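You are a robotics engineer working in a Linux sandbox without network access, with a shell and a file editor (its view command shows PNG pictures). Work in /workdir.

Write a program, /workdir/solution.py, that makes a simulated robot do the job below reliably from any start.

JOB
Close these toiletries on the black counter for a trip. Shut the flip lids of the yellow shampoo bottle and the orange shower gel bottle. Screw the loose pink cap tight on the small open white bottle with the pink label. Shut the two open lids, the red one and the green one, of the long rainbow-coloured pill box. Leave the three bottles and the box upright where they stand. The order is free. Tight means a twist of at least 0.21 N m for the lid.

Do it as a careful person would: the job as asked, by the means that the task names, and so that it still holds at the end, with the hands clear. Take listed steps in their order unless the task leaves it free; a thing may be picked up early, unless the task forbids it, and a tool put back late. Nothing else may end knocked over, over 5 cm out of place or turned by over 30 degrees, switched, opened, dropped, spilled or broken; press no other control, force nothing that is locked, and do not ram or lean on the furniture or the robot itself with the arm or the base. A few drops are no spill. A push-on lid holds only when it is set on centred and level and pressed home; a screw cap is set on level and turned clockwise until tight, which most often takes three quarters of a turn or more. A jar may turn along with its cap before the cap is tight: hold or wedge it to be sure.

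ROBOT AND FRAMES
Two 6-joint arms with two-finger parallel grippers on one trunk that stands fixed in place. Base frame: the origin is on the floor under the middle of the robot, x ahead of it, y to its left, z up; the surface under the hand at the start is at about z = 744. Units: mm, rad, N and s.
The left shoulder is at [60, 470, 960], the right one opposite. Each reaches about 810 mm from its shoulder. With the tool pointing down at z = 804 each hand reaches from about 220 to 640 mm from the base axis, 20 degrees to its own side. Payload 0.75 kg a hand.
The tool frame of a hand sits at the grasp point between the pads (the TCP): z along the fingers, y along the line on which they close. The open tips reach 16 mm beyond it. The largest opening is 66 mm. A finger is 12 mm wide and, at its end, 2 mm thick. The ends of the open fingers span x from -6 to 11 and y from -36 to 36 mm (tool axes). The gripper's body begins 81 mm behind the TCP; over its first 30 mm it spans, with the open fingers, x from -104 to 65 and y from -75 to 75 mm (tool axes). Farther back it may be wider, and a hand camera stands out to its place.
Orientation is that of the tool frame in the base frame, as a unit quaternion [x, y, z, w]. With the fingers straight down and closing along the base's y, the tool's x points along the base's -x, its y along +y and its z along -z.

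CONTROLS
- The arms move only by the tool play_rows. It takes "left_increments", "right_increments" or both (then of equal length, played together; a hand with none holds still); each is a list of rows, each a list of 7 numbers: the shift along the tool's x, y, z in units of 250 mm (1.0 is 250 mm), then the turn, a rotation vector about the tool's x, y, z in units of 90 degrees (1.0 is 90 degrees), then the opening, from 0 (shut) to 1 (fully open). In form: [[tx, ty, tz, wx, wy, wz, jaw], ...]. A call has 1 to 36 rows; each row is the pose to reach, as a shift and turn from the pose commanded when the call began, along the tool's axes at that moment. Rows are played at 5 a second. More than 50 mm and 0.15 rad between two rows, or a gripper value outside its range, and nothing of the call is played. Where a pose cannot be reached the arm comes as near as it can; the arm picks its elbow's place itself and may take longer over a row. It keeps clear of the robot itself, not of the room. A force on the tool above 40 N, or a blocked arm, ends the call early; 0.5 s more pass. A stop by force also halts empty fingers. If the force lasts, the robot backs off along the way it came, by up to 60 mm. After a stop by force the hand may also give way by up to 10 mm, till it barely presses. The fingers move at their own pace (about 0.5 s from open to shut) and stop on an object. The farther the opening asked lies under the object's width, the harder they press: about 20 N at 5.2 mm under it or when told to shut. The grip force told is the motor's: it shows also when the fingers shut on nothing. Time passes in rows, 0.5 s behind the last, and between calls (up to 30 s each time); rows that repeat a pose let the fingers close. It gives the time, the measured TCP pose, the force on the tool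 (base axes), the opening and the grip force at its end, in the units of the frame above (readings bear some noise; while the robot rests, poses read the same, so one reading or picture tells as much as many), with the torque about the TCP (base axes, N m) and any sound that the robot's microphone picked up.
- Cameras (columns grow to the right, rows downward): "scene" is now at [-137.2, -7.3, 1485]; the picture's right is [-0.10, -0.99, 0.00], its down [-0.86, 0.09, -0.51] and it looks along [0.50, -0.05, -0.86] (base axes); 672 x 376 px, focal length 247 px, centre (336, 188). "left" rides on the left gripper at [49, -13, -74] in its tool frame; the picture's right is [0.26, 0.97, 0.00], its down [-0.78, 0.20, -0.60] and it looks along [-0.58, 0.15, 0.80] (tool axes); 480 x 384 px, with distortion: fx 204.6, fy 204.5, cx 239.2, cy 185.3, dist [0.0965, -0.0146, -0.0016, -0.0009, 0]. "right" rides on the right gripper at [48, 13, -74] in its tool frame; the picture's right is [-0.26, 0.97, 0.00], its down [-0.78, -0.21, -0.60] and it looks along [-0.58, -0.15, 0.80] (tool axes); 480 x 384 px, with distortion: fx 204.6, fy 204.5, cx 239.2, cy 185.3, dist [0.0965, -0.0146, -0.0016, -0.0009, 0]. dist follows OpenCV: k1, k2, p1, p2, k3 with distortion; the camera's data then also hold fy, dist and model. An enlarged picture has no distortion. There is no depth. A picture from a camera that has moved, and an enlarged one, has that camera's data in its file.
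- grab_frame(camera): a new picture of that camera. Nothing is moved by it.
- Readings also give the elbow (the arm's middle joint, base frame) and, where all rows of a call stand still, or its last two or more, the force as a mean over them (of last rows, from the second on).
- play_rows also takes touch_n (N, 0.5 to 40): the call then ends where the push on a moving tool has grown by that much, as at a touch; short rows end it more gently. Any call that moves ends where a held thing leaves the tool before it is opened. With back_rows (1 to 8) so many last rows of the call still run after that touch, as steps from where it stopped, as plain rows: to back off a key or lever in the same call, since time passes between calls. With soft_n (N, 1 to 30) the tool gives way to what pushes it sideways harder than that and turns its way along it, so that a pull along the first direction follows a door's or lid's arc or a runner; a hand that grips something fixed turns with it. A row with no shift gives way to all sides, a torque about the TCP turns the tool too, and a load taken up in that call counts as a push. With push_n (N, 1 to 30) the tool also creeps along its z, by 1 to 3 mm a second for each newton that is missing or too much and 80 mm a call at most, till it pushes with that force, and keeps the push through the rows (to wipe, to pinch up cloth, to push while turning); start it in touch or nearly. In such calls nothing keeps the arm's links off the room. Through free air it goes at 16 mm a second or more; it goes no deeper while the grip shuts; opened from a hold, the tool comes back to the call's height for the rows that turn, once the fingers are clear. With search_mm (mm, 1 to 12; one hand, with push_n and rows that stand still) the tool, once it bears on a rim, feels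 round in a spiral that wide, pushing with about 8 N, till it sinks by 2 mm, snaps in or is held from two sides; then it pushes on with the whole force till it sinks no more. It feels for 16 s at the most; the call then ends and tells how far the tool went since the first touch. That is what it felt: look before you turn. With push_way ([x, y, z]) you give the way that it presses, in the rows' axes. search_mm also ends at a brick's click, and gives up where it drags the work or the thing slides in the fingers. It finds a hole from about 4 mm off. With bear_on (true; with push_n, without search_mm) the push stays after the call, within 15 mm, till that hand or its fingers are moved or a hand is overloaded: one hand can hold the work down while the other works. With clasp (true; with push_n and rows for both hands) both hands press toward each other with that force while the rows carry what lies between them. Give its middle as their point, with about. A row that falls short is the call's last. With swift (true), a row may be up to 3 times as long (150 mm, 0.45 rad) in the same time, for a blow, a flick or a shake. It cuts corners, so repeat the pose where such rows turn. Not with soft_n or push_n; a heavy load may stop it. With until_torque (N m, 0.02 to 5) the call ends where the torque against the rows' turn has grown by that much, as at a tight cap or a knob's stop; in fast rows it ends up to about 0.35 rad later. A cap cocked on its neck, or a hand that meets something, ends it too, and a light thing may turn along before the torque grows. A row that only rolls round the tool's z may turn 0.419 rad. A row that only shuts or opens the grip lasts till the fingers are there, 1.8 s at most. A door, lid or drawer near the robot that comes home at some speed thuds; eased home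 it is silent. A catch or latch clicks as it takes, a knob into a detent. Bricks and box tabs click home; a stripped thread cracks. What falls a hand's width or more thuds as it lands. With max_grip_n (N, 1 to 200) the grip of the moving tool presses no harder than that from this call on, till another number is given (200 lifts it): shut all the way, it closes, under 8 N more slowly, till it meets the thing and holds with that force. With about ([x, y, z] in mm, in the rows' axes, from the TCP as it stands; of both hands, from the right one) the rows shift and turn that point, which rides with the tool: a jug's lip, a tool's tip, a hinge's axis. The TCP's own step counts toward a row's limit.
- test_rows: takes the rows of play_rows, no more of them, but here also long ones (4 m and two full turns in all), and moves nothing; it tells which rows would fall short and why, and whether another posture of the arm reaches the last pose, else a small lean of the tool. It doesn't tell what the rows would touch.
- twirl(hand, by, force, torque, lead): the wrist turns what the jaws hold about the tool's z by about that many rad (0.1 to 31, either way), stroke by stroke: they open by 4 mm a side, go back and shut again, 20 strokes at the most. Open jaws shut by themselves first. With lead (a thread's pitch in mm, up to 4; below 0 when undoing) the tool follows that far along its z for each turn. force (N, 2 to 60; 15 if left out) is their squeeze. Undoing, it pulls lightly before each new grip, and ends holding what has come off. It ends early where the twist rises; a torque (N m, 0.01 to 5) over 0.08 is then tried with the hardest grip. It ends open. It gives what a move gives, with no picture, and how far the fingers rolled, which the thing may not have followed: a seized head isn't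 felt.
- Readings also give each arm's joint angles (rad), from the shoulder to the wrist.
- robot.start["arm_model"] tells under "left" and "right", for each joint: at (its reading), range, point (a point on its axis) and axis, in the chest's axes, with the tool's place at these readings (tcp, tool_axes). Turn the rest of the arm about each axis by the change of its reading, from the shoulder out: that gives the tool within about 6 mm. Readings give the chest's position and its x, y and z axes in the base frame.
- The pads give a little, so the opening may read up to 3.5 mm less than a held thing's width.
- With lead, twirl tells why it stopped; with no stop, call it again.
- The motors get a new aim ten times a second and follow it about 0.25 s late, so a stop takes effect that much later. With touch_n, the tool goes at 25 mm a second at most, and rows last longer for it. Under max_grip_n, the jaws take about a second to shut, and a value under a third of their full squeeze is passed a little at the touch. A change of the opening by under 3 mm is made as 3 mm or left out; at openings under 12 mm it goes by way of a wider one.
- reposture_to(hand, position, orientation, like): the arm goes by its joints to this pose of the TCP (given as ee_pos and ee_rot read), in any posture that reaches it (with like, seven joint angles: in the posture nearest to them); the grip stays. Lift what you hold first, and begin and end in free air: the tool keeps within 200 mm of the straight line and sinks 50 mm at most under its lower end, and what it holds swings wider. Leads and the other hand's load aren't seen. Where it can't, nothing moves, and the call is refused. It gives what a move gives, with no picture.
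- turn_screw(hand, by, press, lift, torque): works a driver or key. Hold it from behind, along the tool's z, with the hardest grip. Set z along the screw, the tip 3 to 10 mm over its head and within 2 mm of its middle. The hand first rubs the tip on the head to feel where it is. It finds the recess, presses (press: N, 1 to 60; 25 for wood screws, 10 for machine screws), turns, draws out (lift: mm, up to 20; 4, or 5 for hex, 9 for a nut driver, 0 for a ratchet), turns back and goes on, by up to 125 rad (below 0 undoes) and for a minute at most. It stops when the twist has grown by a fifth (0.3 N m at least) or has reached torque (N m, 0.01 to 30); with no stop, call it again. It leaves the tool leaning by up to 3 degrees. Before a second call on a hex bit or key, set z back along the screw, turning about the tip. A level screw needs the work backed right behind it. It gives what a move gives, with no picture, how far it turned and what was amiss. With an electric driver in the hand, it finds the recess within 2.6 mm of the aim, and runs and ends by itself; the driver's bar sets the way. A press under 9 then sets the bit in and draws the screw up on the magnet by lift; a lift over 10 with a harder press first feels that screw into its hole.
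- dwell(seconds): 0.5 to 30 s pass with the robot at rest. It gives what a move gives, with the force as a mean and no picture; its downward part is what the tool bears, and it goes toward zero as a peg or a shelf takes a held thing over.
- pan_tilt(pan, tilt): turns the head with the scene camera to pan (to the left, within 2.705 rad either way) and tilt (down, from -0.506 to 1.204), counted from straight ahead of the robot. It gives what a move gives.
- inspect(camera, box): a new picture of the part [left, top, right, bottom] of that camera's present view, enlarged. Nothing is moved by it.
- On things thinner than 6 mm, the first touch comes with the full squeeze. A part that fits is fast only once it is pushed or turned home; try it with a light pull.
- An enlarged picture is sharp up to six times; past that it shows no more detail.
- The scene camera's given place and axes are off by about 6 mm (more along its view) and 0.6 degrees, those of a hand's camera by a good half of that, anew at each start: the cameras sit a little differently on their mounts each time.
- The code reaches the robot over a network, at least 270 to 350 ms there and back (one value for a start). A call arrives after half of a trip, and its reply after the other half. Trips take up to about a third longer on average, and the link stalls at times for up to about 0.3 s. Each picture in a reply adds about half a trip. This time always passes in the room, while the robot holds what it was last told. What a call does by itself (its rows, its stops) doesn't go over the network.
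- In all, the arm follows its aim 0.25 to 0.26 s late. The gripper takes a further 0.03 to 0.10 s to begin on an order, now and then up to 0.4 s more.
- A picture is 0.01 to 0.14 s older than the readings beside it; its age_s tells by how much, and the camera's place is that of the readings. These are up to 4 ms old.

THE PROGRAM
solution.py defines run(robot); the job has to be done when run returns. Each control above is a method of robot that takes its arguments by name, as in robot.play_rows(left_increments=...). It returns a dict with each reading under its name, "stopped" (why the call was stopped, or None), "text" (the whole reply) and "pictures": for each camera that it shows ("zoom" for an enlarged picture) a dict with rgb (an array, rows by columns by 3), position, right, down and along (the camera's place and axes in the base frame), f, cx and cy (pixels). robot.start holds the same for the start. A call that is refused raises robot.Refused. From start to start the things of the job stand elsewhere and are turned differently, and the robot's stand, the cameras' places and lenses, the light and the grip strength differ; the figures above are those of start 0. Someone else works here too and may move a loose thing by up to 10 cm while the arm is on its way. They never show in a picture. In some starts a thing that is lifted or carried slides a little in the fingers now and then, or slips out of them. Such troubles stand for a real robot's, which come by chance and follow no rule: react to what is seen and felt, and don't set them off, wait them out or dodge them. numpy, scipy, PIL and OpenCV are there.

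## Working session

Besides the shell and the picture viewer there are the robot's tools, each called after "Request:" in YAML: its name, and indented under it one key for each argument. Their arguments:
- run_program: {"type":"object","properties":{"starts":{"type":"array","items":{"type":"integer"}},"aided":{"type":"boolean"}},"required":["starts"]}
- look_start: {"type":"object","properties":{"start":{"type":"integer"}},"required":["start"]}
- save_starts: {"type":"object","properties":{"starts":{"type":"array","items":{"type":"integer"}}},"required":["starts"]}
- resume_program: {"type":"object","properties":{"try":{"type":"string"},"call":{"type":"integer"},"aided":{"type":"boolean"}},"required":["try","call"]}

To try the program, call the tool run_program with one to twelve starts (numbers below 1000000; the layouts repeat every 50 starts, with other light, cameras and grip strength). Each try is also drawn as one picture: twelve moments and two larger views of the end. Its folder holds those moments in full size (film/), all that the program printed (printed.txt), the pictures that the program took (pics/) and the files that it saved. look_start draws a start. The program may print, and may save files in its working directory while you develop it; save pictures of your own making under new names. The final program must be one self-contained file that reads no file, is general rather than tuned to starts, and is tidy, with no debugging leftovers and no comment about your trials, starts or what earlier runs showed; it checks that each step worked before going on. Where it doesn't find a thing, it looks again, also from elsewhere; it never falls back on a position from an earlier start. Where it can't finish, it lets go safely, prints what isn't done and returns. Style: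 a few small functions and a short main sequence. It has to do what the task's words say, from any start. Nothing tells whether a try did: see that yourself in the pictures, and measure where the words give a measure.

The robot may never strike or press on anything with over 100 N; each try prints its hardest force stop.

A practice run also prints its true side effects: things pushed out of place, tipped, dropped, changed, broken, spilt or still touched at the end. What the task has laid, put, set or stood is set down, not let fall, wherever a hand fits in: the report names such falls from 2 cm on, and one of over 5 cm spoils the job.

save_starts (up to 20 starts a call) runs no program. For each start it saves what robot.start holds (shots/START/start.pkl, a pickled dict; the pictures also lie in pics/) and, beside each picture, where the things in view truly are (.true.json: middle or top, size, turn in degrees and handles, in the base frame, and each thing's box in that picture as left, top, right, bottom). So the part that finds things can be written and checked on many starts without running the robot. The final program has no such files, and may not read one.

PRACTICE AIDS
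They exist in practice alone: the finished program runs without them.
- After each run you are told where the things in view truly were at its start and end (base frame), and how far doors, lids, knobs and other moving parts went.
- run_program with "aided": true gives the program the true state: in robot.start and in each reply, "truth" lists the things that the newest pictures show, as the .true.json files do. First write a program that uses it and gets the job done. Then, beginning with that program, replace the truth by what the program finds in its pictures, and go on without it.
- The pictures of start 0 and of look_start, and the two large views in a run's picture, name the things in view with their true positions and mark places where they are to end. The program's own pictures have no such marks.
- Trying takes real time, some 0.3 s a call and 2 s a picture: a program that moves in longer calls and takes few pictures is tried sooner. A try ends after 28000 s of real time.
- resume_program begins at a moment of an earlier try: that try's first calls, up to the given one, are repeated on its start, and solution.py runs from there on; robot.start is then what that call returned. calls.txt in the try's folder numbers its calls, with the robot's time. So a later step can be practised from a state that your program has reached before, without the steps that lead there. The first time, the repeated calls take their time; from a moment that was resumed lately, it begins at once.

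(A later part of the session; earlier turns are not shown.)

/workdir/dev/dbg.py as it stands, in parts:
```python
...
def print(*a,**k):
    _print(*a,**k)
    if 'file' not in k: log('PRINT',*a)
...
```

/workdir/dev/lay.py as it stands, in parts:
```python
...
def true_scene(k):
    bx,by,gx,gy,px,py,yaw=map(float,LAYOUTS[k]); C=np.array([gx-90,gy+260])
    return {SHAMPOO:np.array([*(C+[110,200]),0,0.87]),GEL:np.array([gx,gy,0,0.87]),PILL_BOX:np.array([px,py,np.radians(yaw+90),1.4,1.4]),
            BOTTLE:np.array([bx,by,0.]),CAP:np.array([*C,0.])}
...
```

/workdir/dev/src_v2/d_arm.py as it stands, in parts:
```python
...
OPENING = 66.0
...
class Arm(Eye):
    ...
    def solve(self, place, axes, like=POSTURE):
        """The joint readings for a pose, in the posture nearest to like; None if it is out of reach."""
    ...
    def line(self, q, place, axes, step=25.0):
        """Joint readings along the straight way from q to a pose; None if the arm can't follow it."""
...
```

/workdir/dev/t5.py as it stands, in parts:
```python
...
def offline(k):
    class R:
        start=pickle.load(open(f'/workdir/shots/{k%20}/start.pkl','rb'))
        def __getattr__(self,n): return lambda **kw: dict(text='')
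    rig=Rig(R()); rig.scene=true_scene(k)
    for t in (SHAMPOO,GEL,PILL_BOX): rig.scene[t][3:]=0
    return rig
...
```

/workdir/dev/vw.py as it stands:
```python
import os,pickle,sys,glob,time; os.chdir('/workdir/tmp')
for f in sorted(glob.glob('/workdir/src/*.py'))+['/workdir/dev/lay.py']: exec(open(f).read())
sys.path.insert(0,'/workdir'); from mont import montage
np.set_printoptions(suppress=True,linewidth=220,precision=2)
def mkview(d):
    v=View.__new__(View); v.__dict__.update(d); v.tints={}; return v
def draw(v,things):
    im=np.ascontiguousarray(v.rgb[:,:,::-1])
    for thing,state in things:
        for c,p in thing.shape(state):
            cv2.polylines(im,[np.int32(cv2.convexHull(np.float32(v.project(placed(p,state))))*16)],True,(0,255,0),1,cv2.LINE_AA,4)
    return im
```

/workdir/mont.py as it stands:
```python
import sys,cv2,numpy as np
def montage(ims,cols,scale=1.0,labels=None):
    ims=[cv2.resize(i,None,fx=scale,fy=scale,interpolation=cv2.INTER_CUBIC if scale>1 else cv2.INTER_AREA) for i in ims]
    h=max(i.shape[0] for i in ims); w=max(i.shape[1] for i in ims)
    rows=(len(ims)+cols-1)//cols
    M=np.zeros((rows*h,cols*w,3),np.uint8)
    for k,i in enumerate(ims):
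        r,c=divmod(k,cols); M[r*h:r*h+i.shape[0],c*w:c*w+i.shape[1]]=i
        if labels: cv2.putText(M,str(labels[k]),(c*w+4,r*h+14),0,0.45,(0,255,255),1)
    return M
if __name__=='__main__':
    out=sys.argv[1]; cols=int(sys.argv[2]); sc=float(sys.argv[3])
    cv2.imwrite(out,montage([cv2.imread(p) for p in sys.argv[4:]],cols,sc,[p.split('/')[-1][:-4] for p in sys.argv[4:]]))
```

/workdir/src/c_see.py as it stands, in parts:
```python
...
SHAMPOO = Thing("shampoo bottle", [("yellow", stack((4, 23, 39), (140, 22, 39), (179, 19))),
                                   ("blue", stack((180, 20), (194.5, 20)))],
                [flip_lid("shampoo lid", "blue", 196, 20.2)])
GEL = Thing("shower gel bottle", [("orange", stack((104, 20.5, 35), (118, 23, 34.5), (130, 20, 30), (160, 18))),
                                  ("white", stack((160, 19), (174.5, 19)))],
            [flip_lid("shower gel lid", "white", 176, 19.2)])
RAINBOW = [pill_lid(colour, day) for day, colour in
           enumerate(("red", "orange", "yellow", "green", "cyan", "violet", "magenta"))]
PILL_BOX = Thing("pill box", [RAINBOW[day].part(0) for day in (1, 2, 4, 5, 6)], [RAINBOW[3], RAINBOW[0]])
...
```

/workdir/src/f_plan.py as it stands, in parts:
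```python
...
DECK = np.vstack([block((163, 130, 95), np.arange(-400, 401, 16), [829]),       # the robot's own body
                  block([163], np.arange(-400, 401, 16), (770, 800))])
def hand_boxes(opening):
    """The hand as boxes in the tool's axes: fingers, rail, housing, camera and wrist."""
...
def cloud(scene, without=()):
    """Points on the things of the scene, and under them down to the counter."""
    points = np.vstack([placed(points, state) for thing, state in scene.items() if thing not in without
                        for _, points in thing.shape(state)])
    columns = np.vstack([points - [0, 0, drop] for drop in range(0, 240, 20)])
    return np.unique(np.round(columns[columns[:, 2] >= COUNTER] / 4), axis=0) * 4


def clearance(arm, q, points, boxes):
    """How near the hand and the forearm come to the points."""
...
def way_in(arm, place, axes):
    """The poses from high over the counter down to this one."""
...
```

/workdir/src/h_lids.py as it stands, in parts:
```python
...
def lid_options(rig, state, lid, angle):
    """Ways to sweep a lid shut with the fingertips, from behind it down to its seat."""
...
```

Request:
run_program:
  starts: [24,29,27]
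  aided: true

```text
start 24: the program ran to its end; ended at 704 s after 522 calls; force stops 0; side effects: none; picture: runs/029_start24/film.png
truly, at the start (base frame, mm): junior shampoo bottle flip lid middle [460.0, 240.0, 958.0], turned to 50.0 degrees (shut 0.0, open 150.0); shower gel bottle flip lid middle [440.0, -220.0, 938.0], turned to 50.0 degrees (shut 0.0, open 150.0); polish remover bottle middle [474.0, -110.0, 810.0], turned 41.0 degrees; flip middle [258.0, -64.0, 789.0], turned to 80.0 degrees (shut 0.0, open 125.0); flip middle [335.0, -80.0, 789.0], turned to 80.0 degrees (shut 0.0, open 125.0); shower gel bottle middle [430.0, -220.0, 832.0], turned -90.0 degrees; flip middle [305.0, -93.0, 768.0], turned to -0.0 degrees (shut 0.0, open 125.0); flip middle [280.0, -87.0, 768.0], turned to -0.0 degrees (shut 0.0, open 125.0); flip middle [356.0, -103.0, 768.0], turned to -0.0 degrees (shut 0.0, open 125.0); flip middle [382.0, -109.0, 768.0], turned to -0.0 degrees (shut 0.0, open 125.0); flip middle [407.0, -114.0, 768.0], turned to -0.0 degrees (shut 0.0, open 125.0); pill box middle [331.0, -97.0, 755.0], turned -12.0 degrees; spare pump head middle [572.0, 399.0, 895.0], slid to -0.0 (shut 0.0, open 11.0); spare pump middle [580.0, 400.0, 813.0], turned -82.0 degrees; soap pump head middle [554.0, 890.0, 755.0], slid to -0.0 (shut 0.0, open 11.0); lid middle [340.0, 40.0, 753.0], turned -90.0 degrees
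truly, at the end (base frame, mm): junior shampoo bottle flip lid middle [450.0, 240.0, 944.0], turned to -0.0 degrees (shut 0.0, open 150.0); shower gel bottle flip lid middle [430.0, -220.0, 924.0], turned to -0.0 degrees (shut 0.0, open 150.0); polish remover bottle middle [476.0, -112.0, 810.0], turned 41.0 degrees; flip middle [257.0, -78.0, 768.0], turned to -0.0 degrees (shut 0.0, open 125.0); flip middle [334.0, -94.0, 768.0], turned to -0.0 degrees (shut 0.0, open 125.0); junior shampoo bottle middle [450.0, 240.0, 841.0], turned -90.0 degrees; shower gel bottle middle [430.0, -220.0, 832.0], turned -90.0 degrees; spare pump head middle [572.0, 399.0, 895.0], slid to -0.0 (shut 0.0, open 11.0); lid middle [476.0, -112.0, 872.0], turned 73.0 degrees; spare pump middle [580.0, 400.0, 813.0], turned -82.0 degrees; flip middle [308.0, -89.0, 768.0], turned to -0.0 degrees (shut 0.0, open 125.0); flip middle [283.0, -84.0, 768.0], turned to -0.0 degrees (shut 0.0, open 125.0); flip middle [359.0, -100.0, 768.0], turned to -0.0 degrees (shut 0.0, open 125.0); flip middle [385.0, -105.0, 768.0], turned to -0.0 degrees (shut 0.0, open 125.0); pill box middle [334.0, -93.0, 755.0], turned -12.0 degrees; flip middle [410.0, -110.0, 768.0], turned to -0.0 degrees (shut 0.0, open 125.0)
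truly, parts that move: junior shampoo bottle flip lid turns from 0 (shut) to 150 (open) degrees: 50 at the start, -0 to 50 on the way, -0 at the end; shower gel bottle flip lid turns from 0 (shut) to 150 (open) degrees: 50 at the start, -0 to 50 on the way, -0 at the end; flip turns from 0 (shut) to 125 (open) degrees: 80 at the start, 80 to 80 on the way, 80 at the end; flip turns from 0 (shut) to 125 (open) degrees: 80 at the start, -0 to 80 on the way, -0 at the end; flip turns from 0 (shut) to 125 (open) degrees: -0 at the start, -0 to -0 on the way, -0 at the end; flip turns from 0 (shut) to 125 (open) degrees: -0 at the start, -0 to -0 on the way, -0 at the end; flip turns from 0 (shut) to 125 (open) degrees: -0 at the start, -0 to -0 on the way, -0 at the end; flip turns from 0 (shut) to 125 (open) degrees: -0 at the start, -0 to -0 on the way, -0 at the end
Everything is shut.

start 29: the program ran to its end; ended at 867 s after 747 calls; force stops 0; side effects: gel tipped; gel on the floor; nail remover/cap on the floor; gel poured by the flow law (a stand-in: does not count); spilled 5 ml or g; pill box was pushed out of place; picture: runs/029_start29/film.png
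truly, at the start (base frame, mm): junior shampoo bottle flip lid middle [510.0, 290.0, 958.0], turned to 50.0 degrees (shut 0.0, open 150.0); shower gel bottle flip lid middle [490.0, -170.0, 938.0], turned to 50.0 degrees (shut 0.0, open 150.0); polish remover bottle middle [553.0, 76.0, 810.0], turned -15.0 degrees; flip middle [519.0, -107.0, 789.0], turned to 80.0 degrees (shut 0.0, open 125.0); flip middle [451.0, -71.0, 789.0], turned to 80.0 degrees (shut 0.0, open 125.0); shower gel bottle middle [480.0, -170.0, 832.0], turned -90.0 degrees; flip middle [391.0, -18.0, 768.0], turned to -0.0 degrees (shut 0.0, open 125.0); flip middle [414.0, -30.0, 768.0], turned to -0.0 degrees (shut 0.0, open 125.0); flip middle [436.0, -42.0, 768.0], turned to -0.0 degrees (shut 0.0, open 125.0); flip middle [482.0, -66.0, 768.0], turned to -0.0 degrees (shut 0.0, open 125.0); pill box middle [459.0, -55.0, 755.0], turned 152.0 degrees; flip middle [505.0, -79.0, 768.0], turned to -0.0 degrees (shut 0.0, open 125.0); lid middle [390.0, 90.0, 753.0], turned -90.0 degrees; spare pump head middle [622.0, 449.0, 895.0], slid to -0.0 (shut 0.0, open 11.0)
truly, at the end (base frame, mm): junior shampoo bottle flip lid middle [500.0, 290.0, 944.0], turned to -0.0 degrees (shut 0.0, open 150.0); polish remover bottle middle [553.0, 76.0, 810.0], turned -15.0 degrees; flip middle [531.0, -72.0, 768.0], turned to -0.0 degrees (shut 0.0, open 125.0); flip middle [508.0, 2.0, 768.0], turned to -0.0 degrees (shut 0.0, open 125.0); junior shampoo bottle middle [500.0, 290.0, 841.0], turned -90.0 degrees; spare pump head middle [622.0, 449.0, 895.0], slid to -0.0 (shut 0.0, open 11.0)
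truly, parts that move: junior shampoo bottle flip lid turns from 0 (shut) to 150 (open) degrees: 50 at the start, -0 to 50 on the way, -0 at the end; shower gel bottle flip lid turns from 0 (shut) to 150 (open) degrees: 50 at the start, -0 to 50 on the way, -0 at the end; flip turns from 0 (shut) to 125 (open) degrees: 80 at the start, 80 to 80.1 on the way, 80.1 at the end; flip turns from 0 (shut) to 125 (open) degrees: 80 at the start, -0 to 80 on the way, -0 at the end; flip turns from 0 (shut) to 125 (open) degrees: -0 at the start, -0 to -0 on the way, -0 at the end; flip turns from 0 (shut) to 125 (open) degrees: -0 at the start, -0 to -0 on the way, -0 at the end; flip turns from 0 (shut) to 125 (open) degrees: -0 at the start, -0 to -0 on the way, -0 at the end; flip turns from 0 (shut) to 125 (open) degrees: -0 at the start, -0 to -0 on the way, -0 at the end
Starting the step over: the pink cap is not in sight.
Starting the step over: the pink cap is not in sight.
Starting the step over: the pink cap is not in sight.
Starting the step over: the pink cap is not in sight.
Starting the step over: the pink cap is not in sight.
Starting the step over: the pink cap is not in sight.
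Not done: screw the pink cap tight.

start 27: the program ran to its end; ended at 908 s after 650 calls; force stops 0; side effects: none; picture: runs/029_start27/film.png
truly, at the start (base frame, mm): junior shampoo bottle flip lid middle [460.0, 340.0, 958.0], turned to 50.0 degrees (shut 0.0, open 150.0); shower gel bottle flip lid middle [440.0, -120.0, 938.0], turned to 50.0 degrees (shut 0.0, open 150.0); polish remover bottle middle [484.0, 208.0, 810.0], turned -58.0 degrees; flip middle [331.0, 21.0, 789.0], turned to 80.0 degrees (shut 0.0, open 125.0); flip middle [407.0, 2.0, 789.0], turned to 80.0 degrees (shut 0.0, open 125.0); shower gel bottle middle [430.0, -120.0, 832.0], turned -90.0 degrees; flip middle [352.0, -4.0, 768.0], turned to -0.0 degrees (shut 0.0, open 125.0); flip middle [378.0, -10.0, 768.0], turned to -0.0 degrees (shut 0.0, open 125.0); flip middle [428.0, -22.0, 768.0], turned to -0.0 degrees (shut 0.0, open 125.0); pill box middle [403.0, -15.0, 755.0], turned -14.0 degrees; flip middle [453.0, -28.0, 768.0], turned to -0.0 degrees (shut 0.0, open 125.0); flip middle [479.0, -35.0, 768.0], turned to -0.0 degrees (shut 0.0, open 125.0); lid middle [340.0, 140.0, 753.0], turned -90.0 degrees; spare pump head middle [572.0, 499.0, 895.0], slid to -0.0 (shut 0.0, open 11.0)
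truly, at the end (base frame, mm): junior shampoo bottle flip lid middle [450.0, 340.0, 944.0], turned to -0.0 degrees (shut 0.0, open 150.0); shower gel bottle flip lid middle [430.0, -120.0, 924.0], turned to -0.0 degrees (shut 0.0, open 150.0); polish remover bottle middle [485.0, 207.0, 810.0], turned -44.0 degrees; flip middle [332.0, -7.0, 768.0], turned to -0.0 degrees (shut 0.0, open 125.0); flip middle [408.0, -25.0, 768.0], turned to -0.0 degrees (shut 0.0, open 125.0); junior shampoo bottle middle [450.0, 340.0, 841.0], turned -90.0 degrees; lid middle [485.0, 207.0, 872.0], turned 56.0 degrees; spare pump head middle [572.0, 499.0, 895.0], slid to -0.0 (shut 0.0, open 11.0); shower gel bottle middle [430.0, -120.0, 832.0], turned -90.0 degrees; spare pump middle [580.0, 500.0, 813.0], turned -82.0 degrees
truly, parts that move: junior shampoo bottle flip lid turns from 0 (shut) to 150 (open) degrees: 50 at the start, -0 to 50 on the way, -0 at the end; shower gel bottle flip lid turns from 0 (shut) to 150 (open) degrees: 50 at the start, -0 to 50 on the way, -0 at the end; flip turns from 0 (shut) to 125 (open) degrees: 80 at the start, 80 to 80 on the way, 80 at the end; flip turns from 0 (shut) to 125 (open) degrees: 80 at the start, -0 to 80 on the way, -0 at the end; flip turns from 0 (shut) to 125 (open) degrees: -0 at the start, -0 to -0 on the way, -0 at the end; flip turns from 0 (shut) to 125 (open) degrees: -0 at the start, -0 to -0 on the way, -0 at the end; flip turns from 0 (shut) to 125 (open) degrees: -0 at the start, -0 to -0 on the way, -0 at the end; flip turns from 0 (shut) to 125 (open) degrees: -0 at the start, -0 to -0 on the way, -0 at the end
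Starting the step over: the white bottle has slid in the fingers.
Starting the step over: the white bottle has slid in the fingers.
Starting the step over: the white bottle has slid in the fingers.
Everything is shut.
```

```bash
cd /workdir && grep -n "PLAN" runs/029_start29/log.txt && awk '/PLAN reach the red/{f=1} f{print; n++} n>45{exit}' runs/029_start29/log.txt | cut -c1-260
```

```text
27:   PLAN reach the shampoo lid left z [0.23, -0.1, -0.97] x [-0.89, 0.37, -0.25] cost 4.4 q [0.3, 0.3, 1.4, 0.1, 1.2, -0.0]
47:   PLAN reach the shower gel lid right z [0.39, 0.28, -0.88] x [-0.71, -0.52, -0.48] cost 5.8 q [0.6, 0.3, 1.6, 0.0, 0.8, -0.0]
67:   PLAN reach the green pill box lid right z [0.48, 0.05, -0.88] x [0.46, -0.86, 0.2] cost 7.7 q [0.9, 0.6, 1.6, -0.6, 0.7, -0.8]
88:   PLAN reach the red pill box lid right z [0.73, -0.28, -0.62] x [-0.67, -0.16, -0.72] cost 19.8 q [0.9, 0.8, 1.4, -1.1, 1.0, 1.6]
   PLAN reach the red pill box lid right z [0.73, -0.28, -0.62] x [-0.67, -0.16, -0.72] cost 19.8 q [0.9, 0.8, 1.4, -1.1, 1.0, 1.6]
#178 279.1 repos r [ 422.6 -170.3 1084.1]  tilt 50.7 F [ -7.  -13.3  -4.5] Mz 0.05 w 65.9 g 0.0 q6 1.12   
    180 confirm pill box [459.1 -55. ] [-118    2   78] [0.74, 0.34]
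#181 283.8 play_11 r [468.4 -94.7 857.8] err [ 3.   5.5 13.7] 1.5 tilt 52.8 F [-9.5 -9.1  7.1] Mz -0.37 w 65.9 g 0.2 q6 1.55   
   TRUTH shower gel bottle flip lid [472.0, -163.0, 922.0, 0, 0] -0.0
   TRUTH shower gel bottle [476.0, -167.0, 832.0, 0, 0] 
   TRUTH sponge [630.0, -140.0, 760.0, -15.0, 0] 
   learn right not located
   TRUTH shower gel bottle flip lid [448.0, -165.0, 921.0, 0, 0] -0.0
   TRUTH shower gel bottle [465.0, -168.0, 832.0, 0, 0] 
    185 confirm pill box [460.2 -56.1] [-118    2   78] [0.08, 0.62]
#186 289.8 play_2 r [466.6 -95.3 845.2]  tilt 51.9 F [-0.4 -0.8  4.4] Mz -0.16 w 0.0 g 25.2 q6 1.57   
#187 291.6 play_5 r [ 499.3 -119.2  796.7] err [ -3.7  -4.  -16.4] 1.6 tilt 50.5 F [ -9.5 -12.    6.2] Mz -0.33 w 0.0 g 25.1 q6 1.59   
#188 296.1 play_18 r [525.3 -80.4 788.2] err [3.9 0.2 7.5] 0.9 tilt 52.2 F [-7.3 -9.6  7.9] Mz -0.23 w 0.0 g 24.2 q6 1.49   
#189 298.6 play_8 r [526.6 -79.6 787.2]  tilt 52.6 F [ -8.9 -12.9  11.2] Mz -0.2 w 0.0 g 25.3 q6 1.49 {'push_n': 5}  
#190 300.0 play_8 r [527.  -79.6 787.6]  tilt 52.7 F [-3.5 -4.9  0.7] Mz 0.22 w 0.0 g 25.3 q6 1.49 {'touch_n': 0.5} heard: click, thud stopped in row 3 (right hand): the force on the tool changed by as much as was asked; the commanded pose now l
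#191 301.2 play_2 r [525.  -82.6 792.8] err [-2.  -3.  -9.8] 0.5 tilt 52.6 F [ 14.1  18.1 -10.5] Mz 0.29 w 0.0 g 25.2 q6 1.48   
#192 303.2 play_5 r [489.2 -68.4 824.9] err [1.5 0.4 1.8] 0.3 tilt 52.7 F [12.9 18.5 -9.5] Mz 0.36 w 0.0 g 25.5 q6 1.49   
#193 306.6 play_12 r [ 423.9 -168.5 1097. ] err [-3.8 -1.5  5.4] 1.2 tilt 52.7 F [ 1.7  1.1 -7.1] Mz 0.23 w 0.0 g 24.9 q6 1.14  heard: click 
#194 309.4 repos r [ 243.2 -371.2 1086. ]  tilt 34.9 F [9.9 2.8 5.5] Mz -0.25 w 0.0 g 25.4 q6 -1.19   
#195 311.9 play_2 r [ 242.4 -370.9 1086. ]  tilt 34.7 F [ 0.1 -2.5  0.5] Mz 0.11 w 65.9 g 0.0 q6 -1.19   
   TRUTH shower gel bottle flip lid [188.0, 212.0, 43.0, 0, 0] -0.0
   TRUTH shower gel bottle flip lid [172.0, 229.0, 47.0, 0, 0] -0.0
   TRUTH shower gel bottle flip lid [146.0, 258.0, 50.0, 0, 0] -0.0
   TRUTH shower gel bottle flip lid [59.0, 317.0, 21.0, 0, 0] -0.0
   TRUTH shower gel bottle flip lid [45.0, 343.0, 20.0, 0, 0] 0.5
   TRUTH shower gel bottle flip lid [29.0, 363.0, 28.0, 0, 0] 0.2
   TRUTH shower gel bottle flip lid [32.0, 319.0, 26.0, 0, 0] -0.0
   TRUTH shower gel bottle flip lid [22.0, 324.0, 26.0, 0, 0] -0.0
   TRUTH shower gel bottle flip lid [15.0, 320.0, 26.0, 0, 0] -0.0
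    204 sight pill box [507.5   1.3] [-164    2    2] [0.65, 0.31, 0.62]
   TRUTH shower gel bottle flip lid [-71.0, 324.0, 26.0, 0, 0] -0.0
   TRUTH shower gel bottle flip lid [-82.0, 328.0, 26.0, 0, 0] -0.0
   TRUTH shower gel bottle flip lid [-93.0, 327.0, 26.0, 0, 0] -0.0
   TRUTH shower gel bottle flip lid [-105.0, 327.0, 25.0, 0, 0] -0.0
   TRUTH shower gel bottle flip lid [-124.0, 332.0, 27.0, 0, 0] -0.0
   TRUTH shower gel bottle flip lid [-135.0, 334.0, 26.0, 0, 0] -0.0
   TRUTH shower gel bottle flip lid [-159.0, 340.0, 27.0, 0, 0] -0.0
   TRUTH shower gel bottle flip lid [-168.0, 338.0, 26.0, 0, 0] -0.0
   TRUTH shower gel bottle flip lid [-175.0, 339.0, 26.0, 0, 0] -0.0
   TRUTH shower gel bottle flip lid [-218.0, 323.0, 28.0, 0, 0] -0.0
   TRUTH shower gel bottle flip lid [-239.0, 313.0, 28.0, 0, 0] -0.0
   TRUTH shower gel bottle flip lid [-262.0, 322.0, 27.0, 0, 0] -0.0
    216 sight shower gel bottle [462.4  96.6] [263  96] [0.04, 0.12, 0.05]
   TRUTH shower gel bottle flip lid [-327.0, 338.0, 25.0, 0, 0] -0.0
   TRUTH shower gel bottle flip lid [-336.0, 336.0, 25.0, 0, 0] -0.0
```

View /workdir/runs/029_start29/film.png

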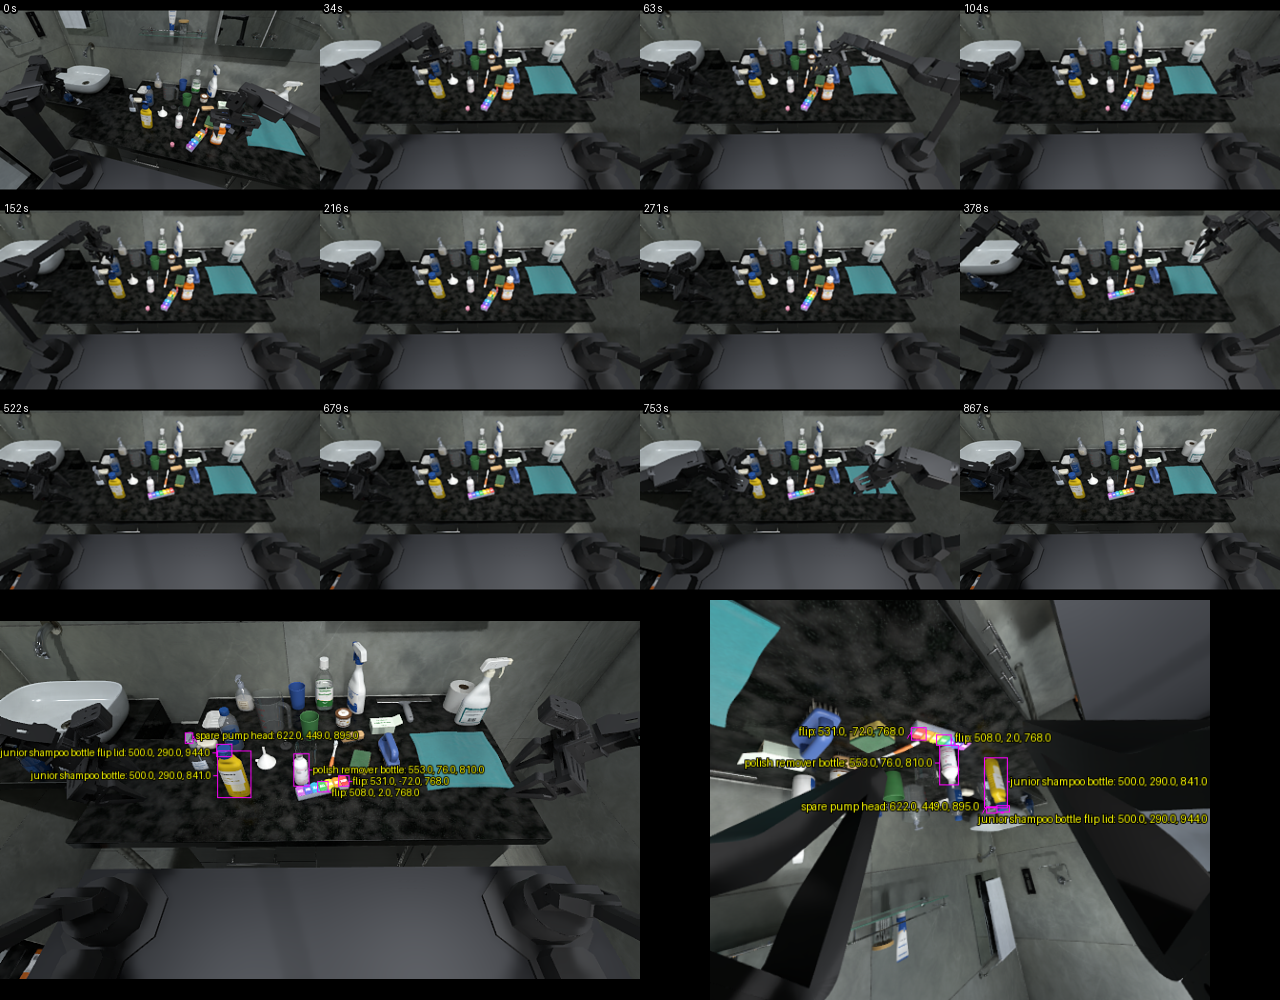

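```bash
cd /workdir && cat dev/t5.py && cat > dev/t11.py <<'EOF'
__name__='x'; exec(open('/workdir/dev/t5.py').read())
import collections
def why(arm,stops,points,opening):
    boxes=hand_boxes(opening)
    if any(arm.solve(*s) is None for s in (stops[0],stops[-1])): return 'ik',0
    st=way_in(arm,*stops[0])+stops[1:]+way_in(arm,*stops[-1])[1::-1]
    path=[arm.solve(*st[0])]; n=None
    for place,axes in st[1:]:
        leg=None if path[0] is None else arm.line(path[-1],place,axes,35)
        if leg is None: return 'line',0
        path+=leg
        if n is None: n=len(path)
    J=np.array(path); reach=(arm.links[0]+arm.links[1])*np.cos((J[:,2].min()-arm.bend)/2); wrist=np.abs(J[:,4]).min()
    room=min(clearance(arm,q,points,hand_boxes(OPENING) if i<n else boxes) for i,q in enumerate(path)); deck=min(clearance(arm,q,DECK,boxes) for q in path)
    return 'ok',(room,deck,reach,wrist)
if len(sys.argv)<2:
    k=29; rig=offline(k); rig.scene=true_scene(k)
    rig.scene[GEL][3]=0; rig.scene[SHAMPOO][3]=0; st=rig.scene[PILL_BOX]; st[3]=0; lid=RAINBOW[0]
    print(rig.left.links, rig.left.range)
    pts=cloud(rig.scene,without=[PILL_BOX]); C=collections.Counter(); res=[]
    for c,arm,stops in lid_options(rig,st,lid,st[4]):
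        w,v=why(arm,stops,pts,0); C[arm.name,w]+=1
        if w=='ok': res.append((v,arm.name,stops[0][1][:,2].round(2),stops[0][1][:,0].round(2)))
    print(C)
    for r in sorted(res,key=lambda r:-r[0][0])[:25]: print(np.round(r[0],2),*r[1:])
EOF
OMP_NUM_THREADS=1 python3 dev/t11.py
```

```text
exec(open('/workdir/dev/vw.py').read())
np.set_printoptions(precision=1)
def offline(k):
    class R:
        start=pickle.load(open(f'/workdir/shots/{k%20}/start.pkl','rb'))
        def __getattr__(self,n): return lambda **kw: dict(text='')
    rig=Rig(R()); rig.scene=true_scene(k)
    for t in (SHAMPOO,GEL,PILL_BOX): rig.scene[t][3:]=0
    return rig
def desc(plan):
    c,arm,stops=plan
    if arm is None: return str(c)
    R=stops[0][1]
    return '%s h%d d%d c%.1f'%(arm.name[0],np.degrees(np.arctan2(*(R[1::-1,2] if R[2,2]>-.99 else -R[1::-1,0]))),np.degrees(np.arcsin(-R[2,2])),c)
if __name__=='__main__':
  for k in map(int,sys.argv[1:]) if sys.argv[1:] else range(20):
    rig=offline(k); t0=time.process_time(); home=rig.scene[BOTTLE]; C=rig.scene[CAP]
    try: spot,wait=work_places(rig)
    except Trouble as e: print(k,e); continue
    out=[k,'B',home[:2],'C',C[:2],'W',spot[:2],'dL %d dR %d'%(distance(spot,rig.left.shoulder),distance(spot,rig.right.shoulder))]
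    out+=['wait',wait[:2],desc(plan_carry(rig,rig.scene,CAP,wait))]; rig.scene[CAP]=wait
    out+=['| carry',desc(plan_carry(rig,rig.scene,BOTTLE,spot))]; rig.scene[BOTTLE]=spot
    h=plan_hold(rig,rig.scene)
    out+=['| hold',desc(h),int(h[2][0][0][2]-744),'| cap',desc(plan_capping(rig,rig.scene))]
    print(*out,'%.0fs'%(time.process_time()-t0))
[305.9 299.9 199.7] [[-3.1  3.1]
 [-1.8  1.2]
 [ 0.   3.1]
 [-3.1  3.1]
 [-1.8  2.2]
 [-3.1  3.1]]
Counter({('left', 'ik'): 609, ('right', 'ok'): 352, ('right', 'ik'): 241, ('right', 'line'): 38, ('left', 'ok'): 21, ('left', 'line'): 1})
[ 15.  173.3 575.2   0.1] left [ 0.5 -0.6 -0.6] [-0.4  0.5 -0.8]
[ 14.2 173.3 575.2   0.1] left [ 0.5 -0.6 -0.6] [-0.7  0.2 -0.7]
[ 13.9 173.3 575.2   0.1] left [ 0.5 -0.6 -0.6] [ 0.6  0.8 -0.3]
[ 13.7 173.3 575.2   0.1] left [ 0.5 -0.6 -0.6] [-0.8 -0.1 -0.6]
[ 12.4 173.3 575.2   0.1] left [ 0.5 -0.6 -0.6] [ 0.3  0.8 -0.6]
[ 11.6 163.3 575.2   0.1] left [ 0.5 -0.6 -0.6] [0.9 0.4 0.3]
[ 10.1 173.3 575.2   0.1] left [ 0.5 -0.6 -0.6] [0.8 0.6 0. ]
[  9.7 173.3 575.2   0.1] left [ 0.5 -0.6 -0.6] [-0.1  0.7 -0.7]
[  2.5 173.3 575.2   0.1] left [ 0.5 -0.6 -0.6] [-0.9 -0.4 -0.3]
[  0.4 152.2 548.7   1. ] right [ 0.7 -0.3 -0.6] [-0.6  0.2 -0.8]
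[  0.  177.3 584.6   0.4] left [ 0.3 -0.7 -0.6] [-0.8 -0.6  0.3]
[  0.  177.3 584.6   0.4] left [ 0.3 -0.7 -0.6] [-0.9 -0.4  0. ]
[  0.  177.3 584.6   0.4] left [ 0.3 -0.7 -0.6] [-0.9 -0.1 -0.3]
[  0.  177.3 584.6   0.4] left [ 0.3 -0.7 -0.6] [-0.8  0.2 -0.6]
[  0.  177.3 584.6   0.4] left [ 0.3 -0.7 -0.6] [-0.6  0.4 -0.7]
[  0.  177.3 584.6   0.4] left [ 0.3 -0.7 -0.6] [-0.2  0.6 -0.8]
[  0.  177.3 584.6   0.4] left [ 0.3 -0.7 -0.6] [ 0.2  0.7 -0.7]
[  0.  177.3 584.6   0.4] left [ 0.3 -0.7 -0.6] [ 0.5  0.7 -0.6]
[  0.  177.3 584.6   0.4] left [ 0.3 -0.7 -0.6] [ 0.8  0.5 -0.3]
[  0.  177.3 584.6   0.4] left [ 0.3 -0.7 -0.6] [0.9 0.3 0. ]
[  0.  173.3 575.2   0.1] left [ 0.5 -0.6 -0.6] [-0.5 -0.8  0.3]
[  0.  173.3 575.2   0.1] left [ 0.5 -0.6 -0.6] [-0.8 -0.7  0. ]
[  0.  200.7 585.5   1.1] right [ 0.2 -0.1 -1. ] [ 0.7 -0.6  0.2]
[  0.  200.7 585.5   1.1] right [ 0.2 -0.1 -1. ] [ 0.4 -0.9  0.2]
[  0.  200.7 585.5   1.1] right [ 0.2 -0.1 -1. ] [ 0.1 -1.   0.1]
```

```bash
cd /workdir && for k in 24 27; do echo == $k; grep -E "HANG|PRINT|TRUTH polish|hang white" runs/029_start$k/log.txt | cut -c1-150; done | head -150
```

```text
== 24
   TRUTH polish remover bottle [474.0, -108.0, 815.0, 41.0, 1] 
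   HANG slide -2.6 lean 1.7 foot [ 473.1 -107.6  749.3] mid [ 474.5 -108.9  815.7] 0.5s
    283 hang white bottle [ 473.1 -107.6]  [0.12, 0.2, 0.33]
   TRUTH polish remover bottle [465.0, -91.0, 830.0, 41.0, 1] 
   HANG slide -2.8 lean 1.0 foot [465.6 -93.6 764.4] mid [465.9 -92.4 830.9] 0.5s
    287 hang white bottle [465.6 -93.6]  [0.15, 0.2, 0.4]
   TRUTH polish remover bottle [455.0, -70.0, 829.0, 41.0, 0] 
   HANG slide -1.9 lean 0.9 foot [455.8 -72.3 763.8] mid [456.2 -71.3 830.3] 0.5s
    291 hang white bottle [455.8 -72.3]  [0.18, 0.22, 0.41]
   TRUTH polish remover bottle [446.0, -49.0, 827.0, 41.0, 0] 
   HANG slide -2.5 lean 0.6 foot [446.  -50.7 761.2] mid [446.6 -50.5 827.7] 0.5s
    295 hang white bottle [446.  -50.7]  [0.16, 0.22, 0.37]
   TRUTH polish remover bottle [437.0, -28.0, 828.0, 41.0, 0] 
   HANG slide -2.4 lean 0.4 foot [438.1 -30.  762. ] mid [438.5 -29.9 828.5] 0.5s
    299 hang white bottle [438.1 -30. ]  [0.2, 0.2, 0.34]
   TRUTH polish remover bottle [428.0, -9.0, 828.0, 41.0, 0] 
   HANG slide -2.3 lean 0.8 foot [428.5 -11.3 762.6] mid [429.1 -10.5 829.1] 0.5s
    303 hang white bottle [428.5 -11.3]  [0.19, 0.18, 0.43]
   TRUTH polish remover bottle [419.0, 13.0, 828.0, 41.0, 0] 
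   TRUTH polish remover bottle [420.0, 13.0, 828.0, 41.0, 0] 
   HANG slide -3.0 lean 0.7 foot [420.6  10.2 762.5] mid [421.  11. 829.] 0.5s
    307 hang white bottle [420.6  10.2]  [0.19, 0.18, 0.39]
   TRUTH polish remover bottle [406.0, 30.0, 828.0, 42.0, 1] 
   HANG slide -2.9 lean 0.9 foot [407.6  27.8 762.8] mid [407.3  28.9 829.3] 0.5s
    311 hang white bottle [407.6  27.8]  [0.21, 0.19, 0.42]
   TRUTH polish remover bottle [389.0, 46.0, 828.0, 41.0, 0] 
   HANG slide -2.1 lean 0.5 foot [389.9  44.7 762.2] mid [390.3  45.2 828.7] 0.5s
    315 hang white bottle [389.9  44.7]  [0.23, 0.24, 0.39]
   TRUTH polish remover bottle [376.0, 64.0, 827.0, 41.0, 0] 
   HANG slide -3.2 lean 0.5 foot [376.9  61.4 762.4] mid [377.2  61.9 828.9] 0.5s
    319 hang white bottle [376.9  61.4]  [0.22, 0.22, 0.42]
   TRUTH polish remover bottle [361.0, 81.0, 828.0, 41.0, 0] 
   HANG slide -2.1 lean 0.4 foot [362.2  79.6 762.1] mid [362.7  79.7 828.6] 0.5s
    323 hang white bottle [362.2  79.6]  [0.23, 0.23, 0.33]
   TRUTH polish remover bottle [347.0, 99.0, 828.0, 42.0, 0] 
   TRUTH polish remover bottle [347.0, 100.0, 828.0, 42.0, 0] 
   HANG slide -2.8 lean 0.6 foot [348.5  97.6 763.2] mid [348.5  98.3 829.7] 0.5s
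    327 hang white bottle [348.5  97.6]  [0.25, 0.18, 0.43]
   TRUTH polish remover bottle [333.0, 115.0, 827.0, 41.0, 1] 
   HANG slide -2.0 lean 0.6 foot [335.1 113.8 761.6] mid [335.1 114.6 828.1] 0.5s
    331 hang white bottle [335.1 113.8]  [0.25, 0.2, 0.37]
   TRUTH polish remover bottle [332.0, 114.0, 810.0, 41.0, 0] 
   TRUTH polish remover bottle [329.0, 114.0, 812.0, 42.0, 2] 
   TRUTH polish remover bottle [329.0, 115.0, 812.0, 42.0, 2] 
   TRUTH polish remover bottle [329.0, 115.0, 811.0, 42.0, 2] 
   TRUTH polish remover bottle [329.0, 114.0, 810.0, 42.0, 0] 
   TRUTH polish remover bottle [328.0, 114.0, 824.0, 42.0, 0] 
   TRUTH polish remover bottle [328.0, 115.0, 824.0, 42.0, 0] 
   TRUTH polish remover bottle [327.0, 115.0, 824.0, 42.0, 0] 
   HANG slide -2.8 lean 2.1 foot [326.9 112.3 759.3] mid [329.3 113.1 825.7] 0.5s
    457 hang white bottle [326.9 112.3]  [0.39, 0.03, 0.32]
   TRUTH polish remover bottle [343.0, 96.0, 827.0, 42.0, 0] 
   TRUTH polish remover bottle [343.0, 95.0, 827.0, 42.0, 0] 
   HANG slide -1.3 lean 0.7 foot [344.2  93.6 761.8] mid [344.2  94.3 828.3] 0.6s
    461 hang white bottle [344.2  93.6]  [0.34, 0.08, 0.42]
   TRUTH polish remover bottle [357.0, 76.0, 825.0, 41.0, 0] 
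   HANG slide -2.2 lean 0.3 foot [357.8  74.7 759.5] mid [358.1  74.5 826. ] 0.5s
    465 hang white bottle [357.8  74.7]  [0.34, 0.11, 0.41]
   TRUTH polish remover bottle [373.0, 57.0, 826.0, 41.0, 1] 
   TRUTH polish remover bottle [373.0, 57.0, 827.0, 41.0, 1] 
   TRUTH polish remover bottle [373.0, 56.0, 827.0, 41.0, 1] 
   HANG slide -1.9 lean 0.8 foot [373.3  54.2 761.7] mid [373.8  55.  828.1] 0.5s
    469 hang white bottle [373.3  54.2]  [0.34, 0.04, 0.4]
   TRUTH polish remover bottle [386.0, 40.0, 825.0, 41.0, 1] 
   TRUTH polish remover bottle [386.0, 39.0, 825.0, 41.0, 1] 
   HANG slide -1.2 lean 0.8 foot [387.1  37.2 759.4] mid [387.1  38.1 825.9] 0.5s
    473 hang white bottle [387.1  37.2]  [0.32, 0.05, 0.42]
   TRUTH polish remover bottle [401.0, 19.0, 826.0, 42.0, 0] 
   HANG slide -1.0 lean 0.5 foot [401.4  17.7 760. ] mid [401.8  18.1 826.5] 0.5s
    477 hang white bottle [401.4  17.7]  [0.34, 0.08, 0.41]
   TRUTH polish remover bottle [415.0, 1.0, 825.0, 41.0, 0] 
   TRUTH polish remover bottle [416.0, 0.0, 825.0, 41.0, 0] 
   HANG slide -2.0 lean 1.6 foot [415.1  -1.3 760.1] mid [416.9  -0.8 826.5] 0.6s
    481 hang white bottle [415.1  -1.3]  [0.38, 0.05, 0.37]
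   TRUTH polish remover bottle [430.0, -18.0, 827.0, 42.0, 1] 
   TRUTH polish remover bottle [430.0, -19.0, 827.0, 42.0, 1] 
   HANG slide -0.9 lean 1.1 foot [430.8 -20.8 761.1] mid [430.8 -19.6 827.6] 0.6s
    485 hang white bottle [430.8 -20.8]  [0.33, 0.07, 0.38]
   TRUTH polish remover bottle [445.0, -37.0, 824.0, 42.0, 1] 
   TRUTH polish remover bottle [445.0, -37.0, 824.0, 42.0, 0] 
   HANG slide -1.3 lean 1.6 foot [444.  -39.4 758.8] mid [445.2 -38.  825.3] 0.7s
    489 hang white bottle [444.  -39.4]  [0.31, 0.04, 0.37]
   TRUTH polish remover bottle [459.0, -56.0, 826.0, 41.0, 0] 
   TRUTH polish remover bottle [460.0, -56.0, 826.0, 41.0, 0] 
   TRUTH polish remover bottle [460.0, -56.0, 827.0, 41.0, 0] 
   HANG slide -1.3 lean 0.3 foot [459.6 -57.2 760.6] mid [460.  -57.3 827.1] 0.7s
    493 hang white bottle [459.6 -57.2]  [0.34, 0.14, 0.37]
   TRUTH polish remover bottle [465.0, -74.0, 825.0, 41.0, 1] 
   HANG slide -1.0 lean 0.3 foot [466.  -75.3 759.4] mid [465.8 -75.1 825.9] 0.6s
    497 hang white bottle [466.  -75.3]  [0.31, 0.15, 0.39]
   TRUTH polish remover bottle [469.0, -92.0, 826.0, 42.0, 0] 
   TRUTH polish remover bottle [469.0, -93.0, 826.0, 42.0, 0] 
   TRUTH polish remover bottle [469.0, -93.0, 826.0, 42.0, 1] 
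   HANG slide -1.0 lean 0.4 foot [470.2 -93.4 759.7] mid [470.5 -93.7 826.2] 0.6s
    501 hang white bottle [470.2 -93.4]  [0.28, 0.14, 0.37]
   TRUTH polish remover bottle [472.0, -111.0, 826.0, 41.0, 0] 
   HANG slide -1.4 lean 0.4 foot [ 472.3 -112.1  759.8] mid [ 472.7 -111.9  826.3] 0.6s
    505 hang white bottle [ 472.3 -112.1]  [0.33, 0.13, 0.28]
   TRUTH polish remover bottle [476.0, -112.0, 810.0, 41.0, 0] 
PRINT Everything is shut.
== 27
   TRUTH polish remover bottle [481.0, 210.0, 825.0, -57.0, 1] 
   HANG slide -1.3 lean 2.2 foot [474.9 212.1 761.1] mid [473.8 209.9 827.5] 0.5s
    290 hang white bottle [474.9 212.1]  [0.08, 0.13, 0.14]
   TRUTH polish remover bottle [463.0, 205.0, 823.0, -58.0, 1] 
   HANG slide -1.5 lean 2.3 foot [456.7 206.4 758.8] mid [458.1 208.6 825.3] 0.5s
    294 hang white bottle [456.7 206.4]  [0.07, 0.11, 0.15]
   TRUTH polish remover bottle [444.0, 194.0, 824.0, -58.0, 1] 
   HANG slide -2.8 lean 1.7 foot [437.2 196.  760.8] mid [438.8 194.9 827.3] 0.5s
    298 hang white bottle [437.2 196. ]  [0.07, 0.09, 0.15]
   TRUTH polish remover bottle [428.0, 190.0, 825.0, -58.0, 1] 
   HANG slide -2.2 lean 3.7 foot [420.2 192.3 761. ] mid [424.4 191.6 827.3] 0.5s
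    302 hang white bottle [420.2 192.3]  [0.06, 0.1, 0.13]
   TRUTH polish remover bottle [410.0, 183.0, 826.0, -58.0, 0] 
   HANG slide 0.9 lean 1.7 foot [404.  182.9 760.4] mid [404.5 184.8 826.9] 0.5s
    306 hang white bottle [404.  182.9]  [0.03, 0.06, 0.2]
   TRUTH polish remover bottle [393.0, 178.0, 823.0, -58.0, 1] 
   HANG slide -1.0 lean 1.2 foot [386.4 178.8 758.8] mid [387.1 177.6 825.3] 0.5s
    310 hang white bottle [386.4 178.8]  [0.02, 0.09, 0.19]
   TRUTH polish remover bottle [374.0, 172.0, 826.0, -58.0, 0] 
   TRUTH polish remover bottle [374.0, 172.0, 826.0, -58.0, 1] 
   HANG slide -3.4 lean 4.8 foot [366.7 171.9 763.8] mid [372.3 171.7 830. ] 0.5s
    314 hang white bottle [366.7 171.9]  [0.01, 0.12, 0.12]
   TRUTH polish remover bottle [356.0, 167.0, 825.0, -57.0, 0] 
   HANG slide 7.9 lean 11.0 foot [354.8 183.6 752.3] mid [351.5 171.3 817.5] 0.5s
    318 hang white bottle [354.8 183.6]  [0.01, 0.01, 0.21]
PRINT Starting the step over: the white bottle has slid in the fingers.
   TRUTH polish remover bottle [353.0, 166.0, 810.0, -52.0, 0] 
   TRUTH polish remover bottle [352.0, 164.0, 829.0, -52.0, 0] 
   HANG slide -1.5 lean 0.2 foot [348.3 165.  762.8] mid [348.2 165.2 829.3] 0.5s
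    406 hang white bottle [348.3 165. ]  [0.08, 0.11, 0.3]
   TRUTH polish remover bottle [343.0, 167.0, 822.0, -52.0, 1] 
   HANG slide -0.2 lean 1.1 foot [339.  168.5 756. ] mid [339.  167.3 822.5] 0.5s
    410 hang white bottle [339.  168.5]  [0.06, 0.13, 0.3]
   TRUTH polish remover bottle [338.0, 156.0, 829.0, -52.0, 0] 
   TRUTH polish remover bottle [338.0, 156.0, 830.0, -52.0, 0] 
   HANG slide -3.5 lean 0.5 foot [334.2 157.  764.9] mid [333.5 157.  831.4] 0.5s
    414 hang white bottle [334.2 157. ]  [0.05, 0.12, 0.3]
   TRUTH polish remover bottle [335.0, 161.0, 810.0, -52.0, 0] 
   TRUTH polish remover bottle [335.0, 163.0, 812.0, -52.0, 1] 
   TRUTH polish remover bottle [335.0, 163.0, 811.0, -52.0, 1] 
   TRUTH polish remover bottle [336.0, 162.0, 810.0, -52.0, 0] 
   TRUTH polish remover bottle [335.0, 163.0, 824.0, -51.0, 0] 
   TRUTH polish remover bottle [336.0, 163.0, 825.0, -51.0, 0] 
   HANG slide -2.3 lean 12.8 foot [326.5 148.  761.2] mid [329.8 162.3 826. ] 0.6s
    538 hang white bottle [326.5 148. ]  [0.01, 0.01, 0.23]
PRINT Starting the step over: the white bottle has slid in the fingers.
   TRUTH polish remover bottle [336.0, 162.0, 810.0, -47.0, 0] 
   TRUTH polish remover bottle [337.0, 162.0, 824.0, -47.0, 0] 
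```

```bash
cd /workdir && rm -f tmp/m.png && python3 mont.py tmp/m.png 1 0.9 runs/029_start27/v_290_hang_white.jpg runs/029_start27/v_318_hang_white.jpg runs/029_start27/v_538_hang_white.jpg runs/029_start24/v_303_hang_white.jpg; grep -E "sight white|confirm white" runs/029_start27/log.txt | head
```

```text
    076 sight white bottle [475.9 210.8]  [0.25, 0.38, 0.32]
    208 sight white bottle [477.1 209.7]  [0.31, 0.36, 0.38]
    271 sight white bottle [476.9 209.6]  [0.3, 0.36, 0.39]
    274 confirm white bottle [477.4 209.6]  [0.32, 0.39]
    280 confirm white bottle [478.3 209.2]  [0.08, 0.34, 0.26]
    340 sight white bottle [347.7 166.6]  [0.43, 0.41, 0.38]
    343 sight white bottle [347.8 166.6]  [0.44, 0.41, 0.38]
    387 sight white bottle [348.3 166.3]  [0.43, 0.41, 0.29]
    390 confirm white bottle [349.2 167.1]  [0.44, 0.38]
    396 confirm white bottle [348.7 165.9]  [0.11, 0.25, 0.38]
```

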